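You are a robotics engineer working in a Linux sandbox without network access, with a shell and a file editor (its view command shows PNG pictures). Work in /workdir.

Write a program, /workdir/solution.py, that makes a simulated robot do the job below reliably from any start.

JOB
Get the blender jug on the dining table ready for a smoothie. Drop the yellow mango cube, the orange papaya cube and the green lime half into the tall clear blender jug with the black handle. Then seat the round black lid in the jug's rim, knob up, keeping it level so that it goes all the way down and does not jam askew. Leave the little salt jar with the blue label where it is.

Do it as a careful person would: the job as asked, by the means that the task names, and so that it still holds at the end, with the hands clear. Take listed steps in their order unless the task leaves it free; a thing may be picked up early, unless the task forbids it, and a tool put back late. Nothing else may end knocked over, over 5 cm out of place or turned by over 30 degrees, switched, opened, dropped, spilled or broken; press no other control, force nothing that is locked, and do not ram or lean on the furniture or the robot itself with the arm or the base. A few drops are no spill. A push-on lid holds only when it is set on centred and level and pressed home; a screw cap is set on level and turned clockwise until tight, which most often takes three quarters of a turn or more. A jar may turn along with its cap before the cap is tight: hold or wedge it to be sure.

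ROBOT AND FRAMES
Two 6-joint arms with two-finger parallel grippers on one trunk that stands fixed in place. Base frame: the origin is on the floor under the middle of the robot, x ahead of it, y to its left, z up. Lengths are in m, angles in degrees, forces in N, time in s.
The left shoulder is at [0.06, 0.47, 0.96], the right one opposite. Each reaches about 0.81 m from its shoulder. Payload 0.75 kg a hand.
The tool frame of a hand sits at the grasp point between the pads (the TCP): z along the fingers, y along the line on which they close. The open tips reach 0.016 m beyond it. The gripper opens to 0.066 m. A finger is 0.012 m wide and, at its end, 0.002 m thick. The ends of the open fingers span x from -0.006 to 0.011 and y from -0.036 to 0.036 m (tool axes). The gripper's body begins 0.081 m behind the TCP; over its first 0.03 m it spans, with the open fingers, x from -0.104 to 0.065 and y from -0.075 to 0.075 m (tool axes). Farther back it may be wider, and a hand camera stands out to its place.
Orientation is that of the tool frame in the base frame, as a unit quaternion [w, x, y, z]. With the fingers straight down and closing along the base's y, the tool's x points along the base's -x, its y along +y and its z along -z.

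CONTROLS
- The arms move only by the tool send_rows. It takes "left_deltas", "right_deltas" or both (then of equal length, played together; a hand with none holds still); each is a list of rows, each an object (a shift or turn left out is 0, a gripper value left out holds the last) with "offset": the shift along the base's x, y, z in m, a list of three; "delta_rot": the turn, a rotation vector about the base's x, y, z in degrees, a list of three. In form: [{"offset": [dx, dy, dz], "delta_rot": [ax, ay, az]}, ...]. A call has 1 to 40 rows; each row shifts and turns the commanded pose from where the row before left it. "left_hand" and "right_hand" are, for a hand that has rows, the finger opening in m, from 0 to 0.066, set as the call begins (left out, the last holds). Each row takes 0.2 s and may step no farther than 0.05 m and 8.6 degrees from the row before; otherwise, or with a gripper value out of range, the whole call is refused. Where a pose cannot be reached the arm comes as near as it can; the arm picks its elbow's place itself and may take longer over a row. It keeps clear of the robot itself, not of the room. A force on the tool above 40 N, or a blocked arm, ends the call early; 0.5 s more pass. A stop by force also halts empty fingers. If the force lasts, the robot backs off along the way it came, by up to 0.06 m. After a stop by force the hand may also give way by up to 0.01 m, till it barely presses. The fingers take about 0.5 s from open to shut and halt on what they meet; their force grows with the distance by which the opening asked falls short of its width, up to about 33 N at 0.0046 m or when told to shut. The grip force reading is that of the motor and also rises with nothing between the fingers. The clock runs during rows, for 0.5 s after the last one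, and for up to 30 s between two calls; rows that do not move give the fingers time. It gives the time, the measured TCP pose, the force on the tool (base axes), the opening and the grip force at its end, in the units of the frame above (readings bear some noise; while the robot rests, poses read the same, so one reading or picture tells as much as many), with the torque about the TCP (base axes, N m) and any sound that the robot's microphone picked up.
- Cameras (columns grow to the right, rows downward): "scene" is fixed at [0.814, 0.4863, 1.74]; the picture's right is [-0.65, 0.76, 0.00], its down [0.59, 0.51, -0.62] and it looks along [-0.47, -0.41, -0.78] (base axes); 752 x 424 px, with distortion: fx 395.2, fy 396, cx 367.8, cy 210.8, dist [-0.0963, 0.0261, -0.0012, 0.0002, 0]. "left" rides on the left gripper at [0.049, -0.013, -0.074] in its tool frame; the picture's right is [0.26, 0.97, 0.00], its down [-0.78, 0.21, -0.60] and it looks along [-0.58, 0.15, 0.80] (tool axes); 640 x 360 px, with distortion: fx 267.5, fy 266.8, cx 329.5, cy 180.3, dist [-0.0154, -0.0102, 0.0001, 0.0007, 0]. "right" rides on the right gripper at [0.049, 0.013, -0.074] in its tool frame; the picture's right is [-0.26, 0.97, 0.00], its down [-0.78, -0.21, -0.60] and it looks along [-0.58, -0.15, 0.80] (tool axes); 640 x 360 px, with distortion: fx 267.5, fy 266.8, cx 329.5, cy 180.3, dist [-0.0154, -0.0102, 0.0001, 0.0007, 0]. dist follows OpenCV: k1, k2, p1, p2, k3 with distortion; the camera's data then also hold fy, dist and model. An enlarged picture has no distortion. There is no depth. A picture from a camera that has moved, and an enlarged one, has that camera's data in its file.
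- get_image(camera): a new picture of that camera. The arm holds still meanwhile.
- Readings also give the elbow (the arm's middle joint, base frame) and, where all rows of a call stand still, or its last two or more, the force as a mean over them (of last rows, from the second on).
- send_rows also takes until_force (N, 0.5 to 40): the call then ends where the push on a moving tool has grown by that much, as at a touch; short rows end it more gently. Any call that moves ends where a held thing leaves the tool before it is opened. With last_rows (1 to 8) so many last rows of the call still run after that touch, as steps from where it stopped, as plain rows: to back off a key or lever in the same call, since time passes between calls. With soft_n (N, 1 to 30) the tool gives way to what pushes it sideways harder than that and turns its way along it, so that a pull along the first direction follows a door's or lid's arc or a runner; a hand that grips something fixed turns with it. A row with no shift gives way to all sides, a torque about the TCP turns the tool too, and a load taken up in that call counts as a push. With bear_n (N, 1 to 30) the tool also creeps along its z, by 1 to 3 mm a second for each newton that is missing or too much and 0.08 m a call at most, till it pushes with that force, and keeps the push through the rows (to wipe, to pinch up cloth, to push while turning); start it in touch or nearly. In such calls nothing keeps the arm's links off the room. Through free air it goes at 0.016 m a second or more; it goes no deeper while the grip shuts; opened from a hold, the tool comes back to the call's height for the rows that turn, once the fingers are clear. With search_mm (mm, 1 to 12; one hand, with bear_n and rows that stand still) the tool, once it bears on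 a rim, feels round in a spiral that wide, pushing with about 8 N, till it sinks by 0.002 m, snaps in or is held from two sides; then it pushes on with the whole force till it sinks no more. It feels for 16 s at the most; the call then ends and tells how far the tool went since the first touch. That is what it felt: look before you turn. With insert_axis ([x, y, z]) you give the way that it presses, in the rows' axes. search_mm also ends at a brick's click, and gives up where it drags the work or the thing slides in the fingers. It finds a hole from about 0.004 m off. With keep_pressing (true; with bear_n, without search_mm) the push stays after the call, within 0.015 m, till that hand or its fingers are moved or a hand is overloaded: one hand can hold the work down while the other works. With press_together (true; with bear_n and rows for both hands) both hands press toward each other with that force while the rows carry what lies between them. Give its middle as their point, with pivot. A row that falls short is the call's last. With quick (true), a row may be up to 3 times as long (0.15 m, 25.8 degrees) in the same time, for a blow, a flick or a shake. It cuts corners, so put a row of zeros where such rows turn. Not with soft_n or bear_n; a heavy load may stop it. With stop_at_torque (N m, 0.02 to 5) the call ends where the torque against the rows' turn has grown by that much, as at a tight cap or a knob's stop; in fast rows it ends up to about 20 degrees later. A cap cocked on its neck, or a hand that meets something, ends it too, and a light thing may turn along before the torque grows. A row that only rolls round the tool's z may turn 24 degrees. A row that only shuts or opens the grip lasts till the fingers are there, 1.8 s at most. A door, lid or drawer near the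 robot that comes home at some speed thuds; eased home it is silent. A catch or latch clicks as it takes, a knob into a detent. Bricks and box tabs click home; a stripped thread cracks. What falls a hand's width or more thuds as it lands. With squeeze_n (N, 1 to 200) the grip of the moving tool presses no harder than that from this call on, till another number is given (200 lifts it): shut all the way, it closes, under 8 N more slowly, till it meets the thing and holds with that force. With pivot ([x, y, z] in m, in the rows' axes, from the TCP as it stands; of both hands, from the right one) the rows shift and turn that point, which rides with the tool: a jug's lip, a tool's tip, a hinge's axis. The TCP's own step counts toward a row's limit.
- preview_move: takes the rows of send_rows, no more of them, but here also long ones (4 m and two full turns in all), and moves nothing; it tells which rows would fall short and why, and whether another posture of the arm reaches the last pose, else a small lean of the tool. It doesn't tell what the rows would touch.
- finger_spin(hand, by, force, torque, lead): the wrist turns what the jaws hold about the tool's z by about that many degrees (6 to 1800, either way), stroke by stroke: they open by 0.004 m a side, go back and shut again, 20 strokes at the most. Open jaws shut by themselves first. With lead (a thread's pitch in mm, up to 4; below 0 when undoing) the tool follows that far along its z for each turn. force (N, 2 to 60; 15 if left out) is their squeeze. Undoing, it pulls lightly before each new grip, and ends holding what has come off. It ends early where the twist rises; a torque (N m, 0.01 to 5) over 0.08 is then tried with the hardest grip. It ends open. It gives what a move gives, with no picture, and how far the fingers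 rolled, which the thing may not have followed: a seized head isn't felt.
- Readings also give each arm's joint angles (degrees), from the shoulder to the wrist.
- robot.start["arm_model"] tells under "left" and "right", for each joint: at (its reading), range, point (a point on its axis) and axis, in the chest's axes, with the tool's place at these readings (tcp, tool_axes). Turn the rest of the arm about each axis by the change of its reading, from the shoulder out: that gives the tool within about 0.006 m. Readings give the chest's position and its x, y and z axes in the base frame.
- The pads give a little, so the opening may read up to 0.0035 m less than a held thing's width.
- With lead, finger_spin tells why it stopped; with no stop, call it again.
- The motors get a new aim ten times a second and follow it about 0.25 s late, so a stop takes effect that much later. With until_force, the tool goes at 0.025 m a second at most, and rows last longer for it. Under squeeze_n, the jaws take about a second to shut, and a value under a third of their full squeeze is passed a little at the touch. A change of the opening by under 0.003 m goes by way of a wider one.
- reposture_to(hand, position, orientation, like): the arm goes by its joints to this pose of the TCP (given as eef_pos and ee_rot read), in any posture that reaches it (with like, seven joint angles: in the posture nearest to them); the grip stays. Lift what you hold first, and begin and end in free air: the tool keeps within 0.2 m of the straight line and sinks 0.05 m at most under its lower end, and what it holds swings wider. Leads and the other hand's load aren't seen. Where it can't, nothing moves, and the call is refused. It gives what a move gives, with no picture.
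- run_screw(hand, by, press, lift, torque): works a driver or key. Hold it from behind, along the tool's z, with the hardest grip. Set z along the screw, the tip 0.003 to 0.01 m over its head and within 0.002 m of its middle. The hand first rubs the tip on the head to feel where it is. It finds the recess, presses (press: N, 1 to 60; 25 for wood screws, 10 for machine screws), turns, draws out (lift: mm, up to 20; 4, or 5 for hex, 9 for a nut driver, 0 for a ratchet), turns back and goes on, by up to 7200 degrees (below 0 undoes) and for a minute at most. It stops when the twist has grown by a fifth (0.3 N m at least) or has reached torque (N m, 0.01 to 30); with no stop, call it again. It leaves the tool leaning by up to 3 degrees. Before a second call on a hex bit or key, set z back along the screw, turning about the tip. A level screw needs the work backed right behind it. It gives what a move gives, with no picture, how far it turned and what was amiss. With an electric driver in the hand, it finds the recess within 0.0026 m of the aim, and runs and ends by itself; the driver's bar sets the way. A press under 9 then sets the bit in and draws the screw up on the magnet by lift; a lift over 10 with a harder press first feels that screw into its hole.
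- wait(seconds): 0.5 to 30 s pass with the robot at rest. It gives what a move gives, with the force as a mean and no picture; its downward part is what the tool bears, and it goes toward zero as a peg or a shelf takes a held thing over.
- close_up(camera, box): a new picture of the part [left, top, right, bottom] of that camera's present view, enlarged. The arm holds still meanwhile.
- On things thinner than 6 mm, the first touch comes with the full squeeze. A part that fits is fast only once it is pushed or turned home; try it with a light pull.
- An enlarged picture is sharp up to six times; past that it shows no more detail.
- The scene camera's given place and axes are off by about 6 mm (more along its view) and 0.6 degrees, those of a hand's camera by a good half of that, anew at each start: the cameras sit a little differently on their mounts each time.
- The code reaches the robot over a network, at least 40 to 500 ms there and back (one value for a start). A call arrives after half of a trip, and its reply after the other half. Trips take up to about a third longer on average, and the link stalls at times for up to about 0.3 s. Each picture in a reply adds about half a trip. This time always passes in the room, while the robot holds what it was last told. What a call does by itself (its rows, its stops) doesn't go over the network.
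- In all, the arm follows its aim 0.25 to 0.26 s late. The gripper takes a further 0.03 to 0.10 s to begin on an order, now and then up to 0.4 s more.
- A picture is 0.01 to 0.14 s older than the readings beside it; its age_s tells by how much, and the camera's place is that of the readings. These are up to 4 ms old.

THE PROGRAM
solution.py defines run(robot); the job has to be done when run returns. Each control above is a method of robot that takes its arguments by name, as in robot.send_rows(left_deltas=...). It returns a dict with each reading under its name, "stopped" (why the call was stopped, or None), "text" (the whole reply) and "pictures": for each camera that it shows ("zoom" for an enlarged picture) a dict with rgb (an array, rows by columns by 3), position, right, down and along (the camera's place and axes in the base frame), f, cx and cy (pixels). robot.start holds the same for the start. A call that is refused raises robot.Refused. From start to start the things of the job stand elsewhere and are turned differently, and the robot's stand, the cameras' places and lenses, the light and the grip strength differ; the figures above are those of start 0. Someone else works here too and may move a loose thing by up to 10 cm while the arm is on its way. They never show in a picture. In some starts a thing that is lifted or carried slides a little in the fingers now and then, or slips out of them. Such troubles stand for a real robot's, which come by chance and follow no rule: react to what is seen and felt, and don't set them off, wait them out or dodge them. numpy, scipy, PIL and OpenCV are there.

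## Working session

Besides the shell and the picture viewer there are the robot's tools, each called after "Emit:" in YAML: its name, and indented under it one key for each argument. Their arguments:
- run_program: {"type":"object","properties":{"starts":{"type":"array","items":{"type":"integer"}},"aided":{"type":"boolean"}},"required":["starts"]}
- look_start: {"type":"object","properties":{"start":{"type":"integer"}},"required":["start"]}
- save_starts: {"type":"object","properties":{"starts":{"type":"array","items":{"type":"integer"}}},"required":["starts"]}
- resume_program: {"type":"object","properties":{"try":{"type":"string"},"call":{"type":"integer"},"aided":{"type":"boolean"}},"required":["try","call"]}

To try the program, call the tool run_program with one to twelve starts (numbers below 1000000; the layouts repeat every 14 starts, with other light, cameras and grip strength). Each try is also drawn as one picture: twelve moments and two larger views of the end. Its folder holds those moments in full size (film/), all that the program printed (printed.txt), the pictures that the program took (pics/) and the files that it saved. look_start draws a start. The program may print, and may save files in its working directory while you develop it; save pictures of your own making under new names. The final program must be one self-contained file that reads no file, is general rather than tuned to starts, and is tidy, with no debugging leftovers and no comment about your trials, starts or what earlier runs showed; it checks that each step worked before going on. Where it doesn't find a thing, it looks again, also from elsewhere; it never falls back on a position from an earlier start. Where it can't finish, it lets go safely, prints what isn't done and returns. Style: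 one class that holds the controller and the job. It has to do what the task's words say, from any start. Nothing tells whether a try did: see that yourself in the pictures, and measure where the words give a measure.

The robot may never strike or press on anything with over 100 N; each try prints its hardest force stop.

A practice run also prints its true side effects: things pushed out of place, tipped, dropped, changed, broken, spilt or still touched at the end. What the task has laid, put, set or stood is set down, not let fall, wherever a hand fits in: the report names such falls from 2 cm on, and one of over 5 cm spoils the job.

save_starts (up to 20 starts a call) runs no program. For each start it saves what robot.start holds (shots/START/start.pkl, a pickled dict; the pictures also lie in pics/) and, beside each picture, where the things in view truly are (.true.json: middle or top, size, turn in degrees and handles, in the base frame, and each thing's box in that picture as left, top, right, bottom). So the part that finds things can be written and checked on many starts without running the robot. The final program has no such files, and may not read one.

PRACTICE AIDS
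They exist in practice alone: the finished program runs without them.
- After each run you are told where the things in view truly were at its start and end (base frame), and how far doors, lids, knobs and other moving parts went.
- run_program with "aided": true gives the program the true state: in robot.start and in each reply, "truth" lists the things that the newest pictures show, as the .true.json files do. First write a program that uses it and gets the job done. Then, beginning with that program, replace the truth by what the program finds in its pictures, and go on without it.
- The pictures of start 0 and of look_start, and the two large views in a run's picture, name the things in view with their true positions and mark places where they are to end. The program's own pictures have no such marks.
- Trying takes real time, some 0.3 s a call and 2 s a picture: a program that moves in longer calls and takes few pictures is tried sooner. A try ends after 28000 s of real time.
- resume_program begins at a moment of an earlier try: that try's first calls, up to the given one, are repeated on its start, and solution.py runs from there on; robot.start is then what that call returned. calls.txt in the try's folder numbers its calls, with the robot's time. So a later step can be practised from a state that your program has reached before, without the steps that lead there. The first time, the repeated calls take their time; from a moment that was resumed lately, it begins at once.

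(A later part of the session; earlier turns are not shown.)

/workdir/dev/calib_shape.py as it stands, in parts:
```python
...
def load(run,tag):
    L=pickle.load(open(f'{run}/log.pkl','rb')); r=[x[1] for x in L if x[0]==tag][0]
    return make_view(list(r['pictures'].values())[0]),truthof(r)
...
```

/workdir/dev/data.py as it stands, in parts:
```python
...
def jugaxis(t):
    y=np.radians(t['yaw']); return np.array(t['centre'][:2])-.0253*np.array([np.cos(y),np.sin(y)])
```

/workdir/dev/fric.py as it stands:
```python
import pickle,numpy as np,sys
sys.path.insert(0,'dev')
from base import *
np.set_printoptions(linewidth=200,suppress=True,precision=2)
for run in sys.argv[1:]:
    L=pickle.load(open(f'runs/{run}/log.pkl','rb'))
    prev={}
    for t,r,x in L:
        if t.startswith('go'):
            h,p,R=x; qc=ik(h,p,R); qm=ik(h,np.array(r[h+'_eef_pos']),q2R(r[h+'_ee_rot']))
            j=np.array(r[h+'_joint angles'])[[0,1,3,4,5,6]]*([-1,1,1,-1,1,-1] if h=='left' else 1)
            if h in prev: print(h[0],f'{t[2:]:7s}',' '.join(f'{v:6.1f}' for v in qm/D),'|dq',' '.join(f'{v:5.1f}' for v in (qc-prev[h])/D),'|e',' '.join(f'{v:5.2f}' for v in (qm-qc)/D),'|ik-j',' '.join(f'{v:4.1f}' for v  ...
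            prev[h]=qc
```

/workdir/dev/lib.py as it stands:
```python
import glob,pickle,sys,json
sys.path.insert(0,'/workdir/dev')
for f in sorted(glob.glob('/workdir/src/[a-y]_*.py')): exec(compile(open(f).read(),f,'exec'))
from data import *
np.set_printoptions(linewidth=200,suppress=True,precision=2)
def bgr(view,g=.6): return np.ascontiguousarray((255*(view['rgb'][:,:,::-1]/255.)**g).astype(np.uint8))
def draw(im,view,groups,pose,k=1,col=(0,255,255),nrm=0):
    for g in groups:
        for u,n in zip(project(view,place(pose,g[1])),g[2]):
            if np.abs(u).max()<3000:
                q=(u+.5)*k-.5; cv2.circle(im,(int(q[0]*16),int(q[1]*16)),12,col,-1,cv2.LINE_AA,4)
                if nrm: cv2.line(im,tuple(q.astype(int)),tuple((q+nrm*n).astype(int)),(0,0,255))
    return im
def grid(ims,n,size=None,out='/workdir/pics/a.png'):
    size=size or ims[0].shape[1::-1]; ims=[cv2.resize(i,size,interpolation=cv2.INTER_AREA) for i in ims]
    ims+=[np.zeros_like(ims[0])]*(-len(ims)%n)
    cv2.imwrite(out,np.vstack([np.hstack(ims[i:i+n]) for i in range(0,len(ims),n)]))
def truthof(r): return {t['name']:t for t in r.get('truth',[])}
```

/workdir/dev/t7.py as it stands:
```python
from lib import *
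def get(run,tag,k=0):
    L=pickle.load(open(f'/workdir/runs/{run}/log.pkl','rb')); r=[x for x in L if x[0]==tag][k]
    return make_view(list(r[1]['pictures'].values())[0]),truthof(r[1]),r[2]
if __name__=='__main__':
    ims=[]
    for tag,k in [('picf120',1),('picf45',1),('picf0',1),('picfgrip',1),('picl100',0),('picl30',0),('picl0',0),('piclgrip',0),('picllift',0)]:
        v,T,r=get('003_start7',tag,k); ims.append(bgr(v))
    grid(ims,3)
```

View /workdir/pics/a.png

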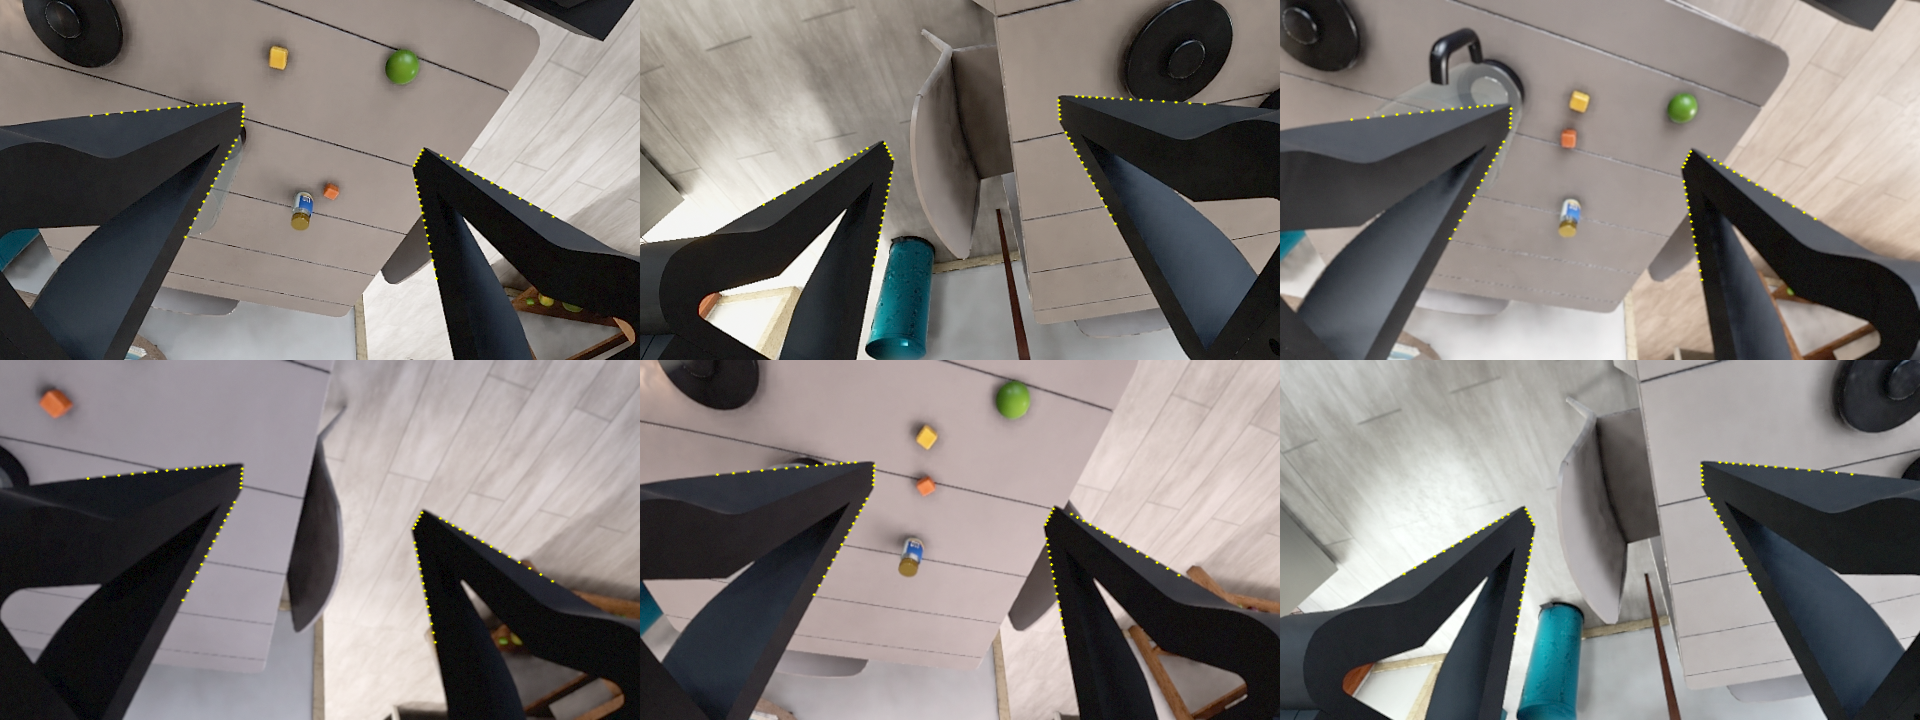

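```bash
cd /workdir; python3 dev/fric.py 003_start7 004_start7 | cut -c1-150 | head -90
```

```text
l low      -40.1   -0.1  125.2    0.3   54.2   -0.0 |dq   0.0   7.1   8.0   0.0 -15.1  -0.0 |e  0.01 -0.90  0.21  0.29  0.04 -0.03 |ik-j -0.0 -0.1  0.
l settle   -40.3    0.5  125.5    0.3   53.4   -0.2 |dq  -0.2   0.5   0.3   0.0  -0.8  -0.2 |e -0.03 -0.82  0.17  0.30  0.01 -0.09 |ik-j -0.0 -0.0  0.
l down     -40.4    6.4  128.8    0.3   44.1   -0.4 |dq   0.0   6.1   3.0   0.0  -9.2  -0.0 |e -0.15 -0.99  0.49  0.34 -0.15 -0.27 |ik-j  0.1 -0.2  0.
l probe    -40.5    6.7  129.0    0.4   43.5   -0.8 |dq   0.0   0.5   0.2   0.0  -0.6  -0.0 |e -0.20 -1.14  0.53  0.41 -0.14 -0.62 |ik-j  0.0 -0.2  0.
l probe    -40.5    6.8  129.0    0.6   43.4   -1.4 |dq   0.0   0.5   0.1   0.0  -0.6  -0.0 |e -0.26 -1.59  0.39  0.63  0.38 -1.20 |ik-j -0.0 -0.1  0.
l probe    -40.5    6.8  128.9    0.6   43.4   -1.4 |dq   0.0   0.5   0.1   0.0  -0.6   0.0 |e -0.18 -2.01  0.18  0.63  1.01 -1.24 |ik-j  0.0 -0.1  0.
l grip     -39.8    6.8  129.1    0.9   43.1   -1.0 |dq   0.0   0.0   0.0   0.0   0.0   0.0 |e  0.51 -2.04  0.29  0.95  0.65 -0.88 |ik-j  0.0 -0.0  0.
l lift     -39.6   -0.1  125.0    1.3   55.5   -0.9 |dq   0.5 -10.0  -4.1   0.8  13.0  -0.6 |e  0.21  1.11  0.32  0.52  0.07 -0.10 |ik-j -0.1 -0.1  0.
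l up       -39.0  -21.1  109.0    0.3   73.5    0.5 |dq   0.4 -21.4 -15.4  -0.8  18.0   0.8 |e  0.35  1.46 -0.24  0.30  0.12  0.52 |ik-j  0.0 -0.0  0.
l jug      -42.5   48.7   32.8    0.4   37.7    0.1 |dq  -3.5  70.1 -75.5   0.0 -36.7  -0.0 |e  0.32  1.19 -1.01  0.41  1.01  0.12 |ik-j  0.1 -0.2  0.
l grip     -42.6   48.7   33.5    0.6   36.5   -0.2 |dq   0.0   0.0   0.0   0.0   0.0   0.0 |e  0.28  1.15 -0.25  0.62 -0.16 -0.17 |ik-j  0.0 -0.1  0.
l back     -39.2  -14.7  101.3    0.5   83.8   -0.1 |dq   3.5 -63.7  68.2  -0.0  47.5   0.0 |e  0.14  1.44 -0.74  0.53 -0.38 -0.06 |ik-j -0.1 -0.1  0.
l hover    -52.7   30.7   66.0    1.7   74.0   -7.1 |dq -13.7  47.1 -37.1   1.3 -10.0  -7.3 |e  0.35 -0.26  1.11  0.38 -0.18  0.19 |ik-j -0.0 -0.1  0.
l low      -52.7   34.1   74.2    1.9   61.6   -7.5 |dq   0.0   3.4   8.7   0.1 -12.2  -0.3 |e  0.32 -0.34  0.51  0.53 -0.37  0.08 |ik-j -0.0 -0.1  0.
l settle   -53.1   34.4   74.1    1.9   61.7   -8.1 |dq  -0.5   0.2  -0.3   0.1   0.1  -0.6 |e  0.47 -0.18  0.72  0.44 -0.39  0.10 |ik-j -0.0 -0.1  0.
l settle   -53.2   34.6   73.7    1.9   62.0   -8.0 |dq  -0.1   0.1  -0.7   0.0   0.6  -0.1 |e  0.49 -0.12  0.98  0.42 -0.71  0.28 |ik-j -0.0 -0.0  0.
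l settle   -53.4   34.6   73.2    2.0   62.4   -8.3 |dq  -0.0  -0.1  -0.2  -0.0   0.3  -0.0 |e  0.39 -0.02  0.68  0.52 -0.60 -0.00 |ik-j -0.1 -0.1  0.
l down     -53.3   37.6   76.1    2.1   56.3   -8.5 |dq   0.0   3.3   3.2   0.1  -6.5  -0.2 |e  0.39 -0.28  0.37  0.49 -0.19  0.02 |ik-j -0.0 -0.1  0.
l settle   -53.3   37.8   76.7    2.1   55.3   -8.4 |dq   0.1   0.1   0.8  -0.0  -0.9   0.1 |e  0.33 -0.24  0.26  0.45 -0.27  0.08 |ik-j -0.0 -0.1  0.
l probe    -53.4   38.0   76.8    2.2   55.0   -8.5 |dq   0.0   0.3   0.2   0.0  -0.4  -0.0 |e  0.28 -0.24  0.19  0.58 -0.14 -0.04 |ik-j -0.1 -0.1  0.
l probe    -53.4   38.0   76.9    2.3   54.9   -8.8 |dq   0.0   0.3   0.1   0.0  -0.4  -0.0 |e  0.27 -0.53  0.12  0.68  0.12 -0.35 |ik-j  0.0 -0.1  0.
l probe    -53.4   38.0   76.9    2.4   54.8   -9.1 |dq   0.0   0.3   0.1   0.0  -0.4  -0.0 |e  0.24 -0.80  0.01  0.77  0.40 -0.63 |ik-j -0.0 -0.1  0.
l grip     -52.7   38.0   77.1    2.8   54.3   -8.7 |dq   0.0   0.0   0.0   0.0   0.0   0.0 |e  0.96 -0.78  0.15  1.16 -0.06 -0.22 |ik-j  0.0 -0.2  0.
l lift     -53.3   36.5   73.6    2.3   62.2   -8.5 |dq   0.0  -4.6  -4.0  -0.1   8.6   0.3 |e  0.37  2.25  0.70  0.78 -0.77 -0.32 |ik-j  0.0 -0.1  0.
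l up       -53.1   27.3   51.6    0.5   83.6   -0.2 |dq   0.5  -9.7 -20.9  -1.5  20.5   8.2 |e  0.06  2.68 -0.35  0.54  0.18 -0.21 |ik-j  0.0 -0.0  0.
l jug      -43.0   49.1   31.9    0.9   38.1   -0.5 |dq  10.3  23.0 -18.2   0.0 -46.7  -0.0 |e -0.12  1.62 -1.84  0.88  1.39 -0.52 |ik-j  0.0 -0.2  0.
l grip     -42.9   49.2   31.8    0.5   37.6   -0.4 |dq   0.0   0.0   0.0   0.0   0.0   0.0 |e -0.05  1.65 -1.92  0.48  0.87 -0.43 |ik-j -0.0 -0.1  0.
l back     -52.8   37.6   31.8    0.6  100.6    0.2 |dq -10.3 -12.9  -0.4  -0.0  63.3   0.0 |e  0.34  3.02 -1.53  0.60  0.55  0.16 |ik-j -0.0  0.0 -0.
l watch    -45.7   20.1   54.3    0.4   82.9    0.2 |dq   7.4 -17.4  22.5  -0.0 -18.1   0.0 |e  0.12  2.83 -1.49  0.38  0.94  0.23 |ik-j  0.0 -0.1  0.
r low       37.3    4.2  131.1    3.8    3.5   -3.9 |dq   0.0  18.0  -3.9  -0.0 -14.1   0.0 |e  0.06 -0.55  1.24  3.75  0.13 -3.85 |ik-j -0.0 -0.1  0.
r settle    37.2    4.8  129.4    2.6    4.1   -2.6 |dq  -0.2   0.6  -1.8   1.9   1.2  -2.1 |e  0.22 -0.52  1.26  0.72 -0.47 -0.58 |ik-j  0.0 -0.0  0.
r down      37.1    9.3  129.9    2.9   -1.3   -2.9 |dq   0.0   4.6   1.5  -7.5  -6.1   7.5 |e  0.12 -0.63  0.29  8.50  0.22 -8.33 |ik-j  0.0 -0.1  0.
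r settle    37.0    9.5  131.4   -1.8   -2.9    1.9 |dq   0.2   0.2   1.5   5.2  -1.8  -5.1 |e -0.16 -0.64  0.20 -1.40  0.36  1.51 |ik-j -0.1 -0.1  0.
r grip      37.2    9.5  131.6    2.0   -3.3   -2.1 |dq   0.0   0.0   0.0   0.0   0.0   0.0 |e  0.03 -0.64  0.39  2.44 -0.01 -2.47 |ik-j -0.1 -0.1  0.
r lift      37.2    3.9  129.7   -1.0    6.5    1.0 |dq   0.0  -7.7  -2.7   0.6  10.4  -0.6 |e -0.04  1.46  1.20 -1.18 -0.60  1.22 |ik-j -0.0 -0.1  0.
r up        37.3   -9.9  107.7   -0.4   42.1    0.4 |dq   0.0 -13.6 -22.0  -0.2  35.7   0.2 |e  0.12  1.30  1.27 -0.41 -0.61  0.46 |ik-j  0.0 -0.1  0.
r over      38.7   36.0   42.8   -0.2   60.3    0.3 |dq   1.4  47.4 -65.5  -0.0  18.1   0.1 |e  0.02 -0.19  1.83 -0.20 -0.55  0.32 |ik-j -0.0 -0.1  0.
l side     -45.5   10.8  102.0    2.0   14.1   -1.7 |dq  -0.0  -8.6  46.7   0.0 -68.0  -0.0 |e  0.32  2.23 -0.48  2.03  0.18 -1.68 |ik-j  0.0 -0.1  0.
l side2    -45.4   15.6  114.3    0.3  -15.0   -0.0 |dq   0.0   6.8  12.3  -0.0 -29.1   0.0 |e  0.33  0.21 -0.49  0.31  0.27 -0.03 |ik-j  0.1 -0.1  0.
l watch    -45.6   17.6   56.0    0.5   81.6    0.2 |dq   0.0   1.8 -59.0  -0.0  97.2   0.0 |e  0.20  0.33  0.15  0.48 -0.30  0.23 |ik-j  0.0 -0.1  0.
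r down      38.7   36.0   44.2   -0.0   58.1    0.5 |dq   0.0  -0.2   1.2  -0.0  -1.0   0.0 |e  0.02  0.38 -0.78  0.06 -0.19  0.31 |ik-j  0.0 -0.2  0.
r down      38.7   35.7   45.1    0.1   57.0    0.6 |dq   0.0  -0.2   1.1  -0.0  -0.9   0.0 |e -0.01  0.26 -1.01  0.23 -0.32  0.44 |ik-j -0.0 -0.1  0.
r down      38.7   35.2   46.2    0.3   56.1    0.9 |dq   0.0  -0.2   1.1  -0.0  -0.9   0.0 |e -0.02 -0.01 -1.00  0.38 -0.40  0.74 |ik-j -0.0 -0.2  0.
r down      38.7   35.1   46.8    0.4   55.5    1.1 |dq   0.0  -0.2   1.0  -0.0  -0.9   0.0 |e -0.02  0.01 -1.51  0.49 -0.12  0.94 |ik-j -0.0 -0.1  0.
r down      38.6   34.5   48.3   -0.0   54.2    1.0 |dq   0.0  -0.1   1.0  -0.0  -0.9   0.0 |e -0.10 -0.43 -0.96  0.07 -0.54  0.80 |ik-j  0.0 -0.2  0.
r down      38.6   34.1   49.2   -0.0   53.1    0.9 |dq   0.0  -0.1   1.0  -0.0  -0.9   0.0 |e -0.12 -0.71 -1.00  0.07 -0.74  0.70 |ik-j  0.1 -0.2  0.
r up        38.6   36.7   40.3   -0.1   61.9    0.0 |dq   0.0   1.8 -10.0   0.0   8.2  -0.0 |e -0.15 -0.01  0.07 -0.04 -0.12 -0.14 |ik-j  0.1 -0.1  0.
r down      38.5   36.5   43.7   -0.0   58.8    0.0 |dq   0.0  -0.9   3.9  -0.0  -3.0   0.0 |e -0.16  0.74 -0.39  0.05 -0.21 -0.17 |ik-j -0.1 -0.2  0.
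r align     38.5   37.2   41.7    0.2   60.0   -0.4 |dq  -0.3   1.6  -2.8   0.3   1.2  -0.4 |e  0.09 -0.24  0.45  0.03 -0.22 -0.18 |ik-j -0.0 -0.0  0.
r align     38.1   38.0   40.2    0.4   60.6   -0.7 |dq  -0.3   0.9  -1.6   0.2   0.7  -0.3 |e  0.08 -0.26  0.51  0.01 -0.37 -0.20 |ik-j  0.0 -0.2  0.
r down      38.2   38.1   40.2    0.3   60.4   -0.7 |dq   0.0  -0.3   1.3   0.0  -1.0  -0.0 |e  0.11  0.16 -0.81 -0.06  0.44 -0.15 |ik-j  0.1 -0.1  0.
r down      38.1   38.0   41.7    0.4   58.9   -0.7 |dq   0.0  -0.3   1.3   0.0  -1.0  -0.0 |e  0.04  0.27 -0.65  0.04 -0.02 -0.16 |ik-j  0.0 -0.2  0.
r down      38.1   37.9   42.7    0.5   57.9   -0.7 |dq   0.0  -0.2   1.2   0.0  -1.0  -0.0 |e  0.02  0.47 -0.78  0.06 -0.10 -0.19 |ik-j -0.0 -0.2  0.
r down      38.0   37.6   43.7    0.4   56.9   -1.0 |dq   0.0  -0.2   1.1   0.0  -0.9  -0.0 |e -0.04  0.31 -0.92  0.05 -0.12 -0.40 |ik-j  0.0 -0.1  0.
r down      38.0   37.1   44.6    0.5   56.1   -1.0 |dq   0.0  -0.2   1.1   0.0  -0.9  -0.0 |e -0.06  0.06 -1.08  0.12  0.02 -0.48 |ik-j  0.0 -0.1  0.
r down      38.0   36.8   45.4    0.5   55.3   -0.9 |dq   0.0  -0.2   1.0   0.0  -0.9  -0.0 |e -0.04 -0.13 -1.35  0.07  0.08 -0.37 |ik-j  0.0 -0.1  0.
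r down      38.0   36.2   46.8    0.5   54.2   -1.0 |dq   0.0  -0.1   1.0   0.0  -0.9  -0.0 |e -0.07 -0.63 -1.00  0.11 -0.14 -0.45 |ik-j -0.0 -0.1  0.
r grip      38.0   36.1   46.9    0.5   54.1   -1.0 |dq   0.0   0.0   0.0   0.0   0.0   0.0 |e -0.07 -0.71 -0.85  0.07 -0.31 -0.44 |ik-j -0.0 -0.2  0.
r up        38.0   40.3   31.6    0.5   66.4   -1.0 |dq   0.0   4.2 -17.3  -0.0  13.1   0.1 |e -0.09 -0.72  1.16  0.16 -1.06 -0.57 |ik-j -0.0 -0.2  0.
```

```bash
cd /workdir/dev; cat > t8.py <<'E'
from t7 import *
ims=[]
for run,tag in [('003_start7','zoomleftwatch'),('003_start7','zoomleftover'),('003_start7','zoomsceneover'),('003_start7','zoomleftside'),('003_start7','zoomleftbelow'),('004_start7','zoomleftin'),('004_start7','zoomleftend'),('003_start7','zoomscenefjug'),('003_start7','zoomscenefdrop')]:
    v,T,r=get(run,tag); ims.append(bgr(v)); j=np.r_[jugaxis(T['blender jug']),1.025]
    print(tag,v['origin']-j,v['axes'][:,2],v['f'],T['blender lid']['centre'] if 'blender lid' in T else '',j)
grid(ims,3,(640,360))
E
python3 t8.py
```

```text
zoomleftwatch [-0.21  0.2   0.14] [ 0.7  -0.49 -0.52] [420. 420.] [0.406, -0.207, 0.839] [ 0.57 -0.06  1.02]
zoomleftover [-0.21  0.2   0.14] [ 0.7  -0.49 -0.51] [510. 510.] [0.567, -0.059, 1.049] [ 0.57 -0.06  1.02]
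zoomsceneover [-0.32 -0.69  1.11] [ 0.08  0.59 -0.8 ] [2525.8 2525.8] [0.567, -0.059, 1.049] [ 0.57 -0.06  1.02]
zoomleftside [-0.2   0.19 -0.01] [ 0.81 -0.59 -0.02] [601. 601.] [0.567, -0.059, 1.049] [ 0.57 -0.06  1.02]
zoomleftbelow [-0.2   0.19 -0.08] [ 0.79 -0.59  0.19] [637.4 637.4] [0.567, -0.059, 1.049] [ 0.57 -0.06  1.02]
zoomleftin [-0.21  0.2   0.15] [ 0.71 -0.5  -0.49] [527.2 527.2] [0.577, -0.057, 1.032] [ 0.57 -0.06  1.02]
zoomleftend [-0.21  0.2   0.15] [ 0.71 -0.5  -0.49] [527.2 527.2] [0.577, -0.058, 1.032] [ 0.57 -0.06  1.02]
zoomscenefjug [-0.35 -0.72  1.11] [ 0.08  0.59 -0.8 ] [1703.5 1703.5] [0.406, -0.207, 0.839] [ 0.6  -0.03  1.02]
zoomscenefdrop [-0.35 -0.72  1.11] [ 0.08  0.59 -0.8 ] [1703.5 1703.5] [0.406, -0.207, 0.839] [ 0.6  -0.03  1.02]
```

View /workdir/pics/a.png

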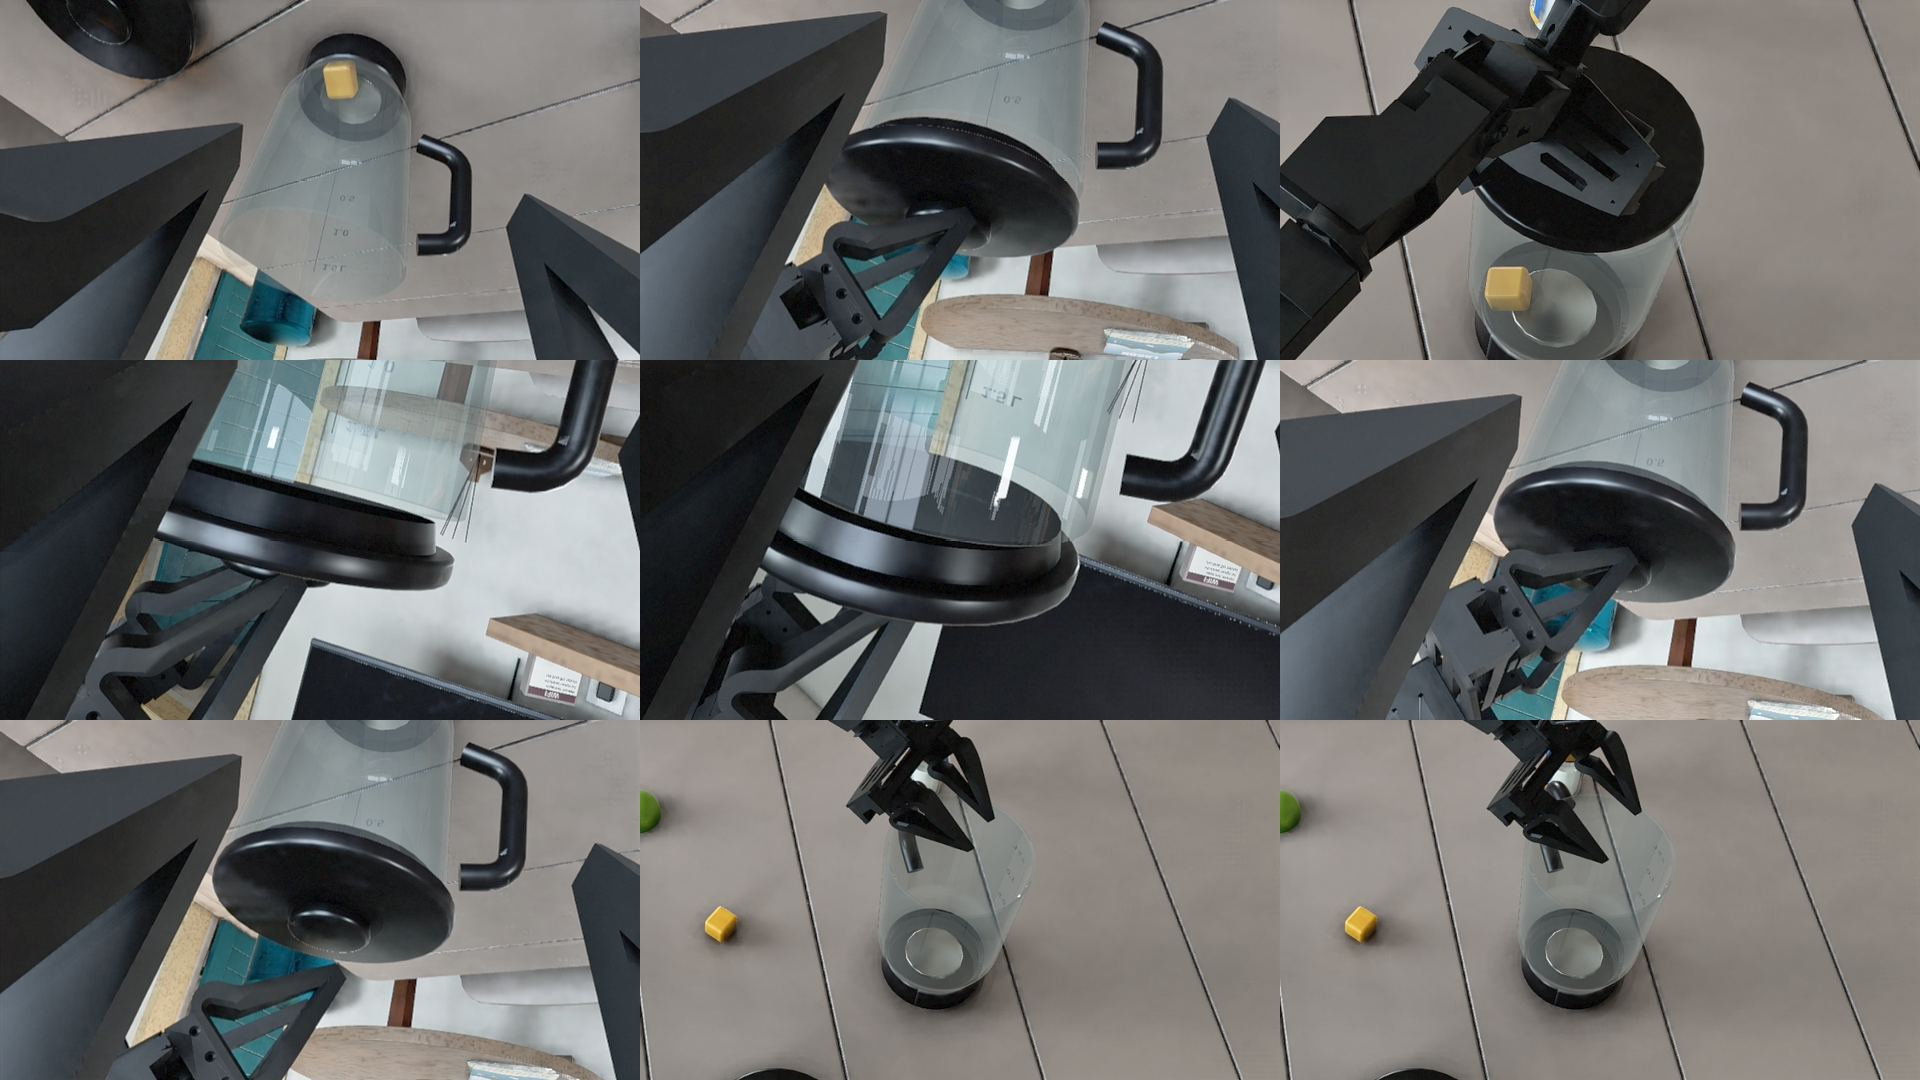

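```bash
cd /workdir; df -h . | tail -1; ls runs/003_start7 runs/003_start7/pics | head -30; python3 - <<'E'
import pickle
L=pickle.load(open('runs/003_start7/log.pkl','rb'))
for t,r,x in L:
    if r.get('stopped'): print(t,repr(r['stopped'])); print(r['text'][:900])
L=pickle.load(open('runs/002_start0/log.pkl','rb'))
for t,r,x in L:
    if r.get('stopped'): print(t,repr(r['stopped']))
print({k:v for k,v in L[0][1]['pictures']['left'].items() if k!='rgb'})
E
```

```text
/dev/vda        252G  1.9G   80G   3% /
runs/003_start7:
calls.txt
film
film.png
log.pkl
pics
printed.txt
solution.py

runs/003_start7/pics:
000_left.json
000_left.png
000_right.json
000_right.png
000_scene.json
000_scene.png
001_zoom.json
001_zoom.png
003_left.json
003_left.png
006_left.json
006_left.png
009_left.json
009_left.png
010_zoom.json
010_zoom.png
015_left.json
015_left.png
018_left.json
018_left.png
gogrip 'stopped in row 1 (left hand): the force on the tool passed its limit at 40 N (the readings are from after the stop); the commanded pose is now the measured one'
time: 10.7
left_eef_pos: [0.2981, 0.2748, 0.836]
left_ee_rot: [0.011, 0.337, 0.941, 0.002]
left_ft_force: [-3.9, -0.6, 0.6]
left_mean force: [-1.14, 6.06, 31.18]
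left_torque: [-0.29, -0.28, 0.09]
left_gripper_width: 0.0395
left_finger_force: 0.0
left_joint angles: [39.8, 6.8, 0.0, 128.9, -0.9, 43.1, 1.0]
left_elbow: [0.133, 0.4096, 1.2514]
right_eef_pos: [0.3005, -0.4697, 1.1581]
right_ee_rot: [-0.003, 0.0, 1.0, 0.0]
right_ft_force: [-0.5, -0.1, -0.8]
right_mean force: [-0.14, -0.67, -0.61]
right_torque: [0.02, -0.15, 0.02]
right_gripper_width: 0.066
right_finger_force: 0.2
right_joint angles: [0.0, -19.2, 0.0, 90.8, 0.0, 108.9, -0.1]
right_elbow: [0.0168, -0.4686, 1.2625]
left joints allow a turn about the tool's z of: [170.0, -170.0]
chest position: [0.0001, -0.0, 0.96]
chest axes: [[1.0, 0.0, 0.0001], [0.0, 1.0, 0.0001], [-0.0001, -0.0001, 1.0]]
stops so far: 1, the hardest at 40 N
stTraceback (most recent call last):
  File "<stdin>", line 6, in <module>
ValueError: not enough values to unpack (expected 3, got 2)
```

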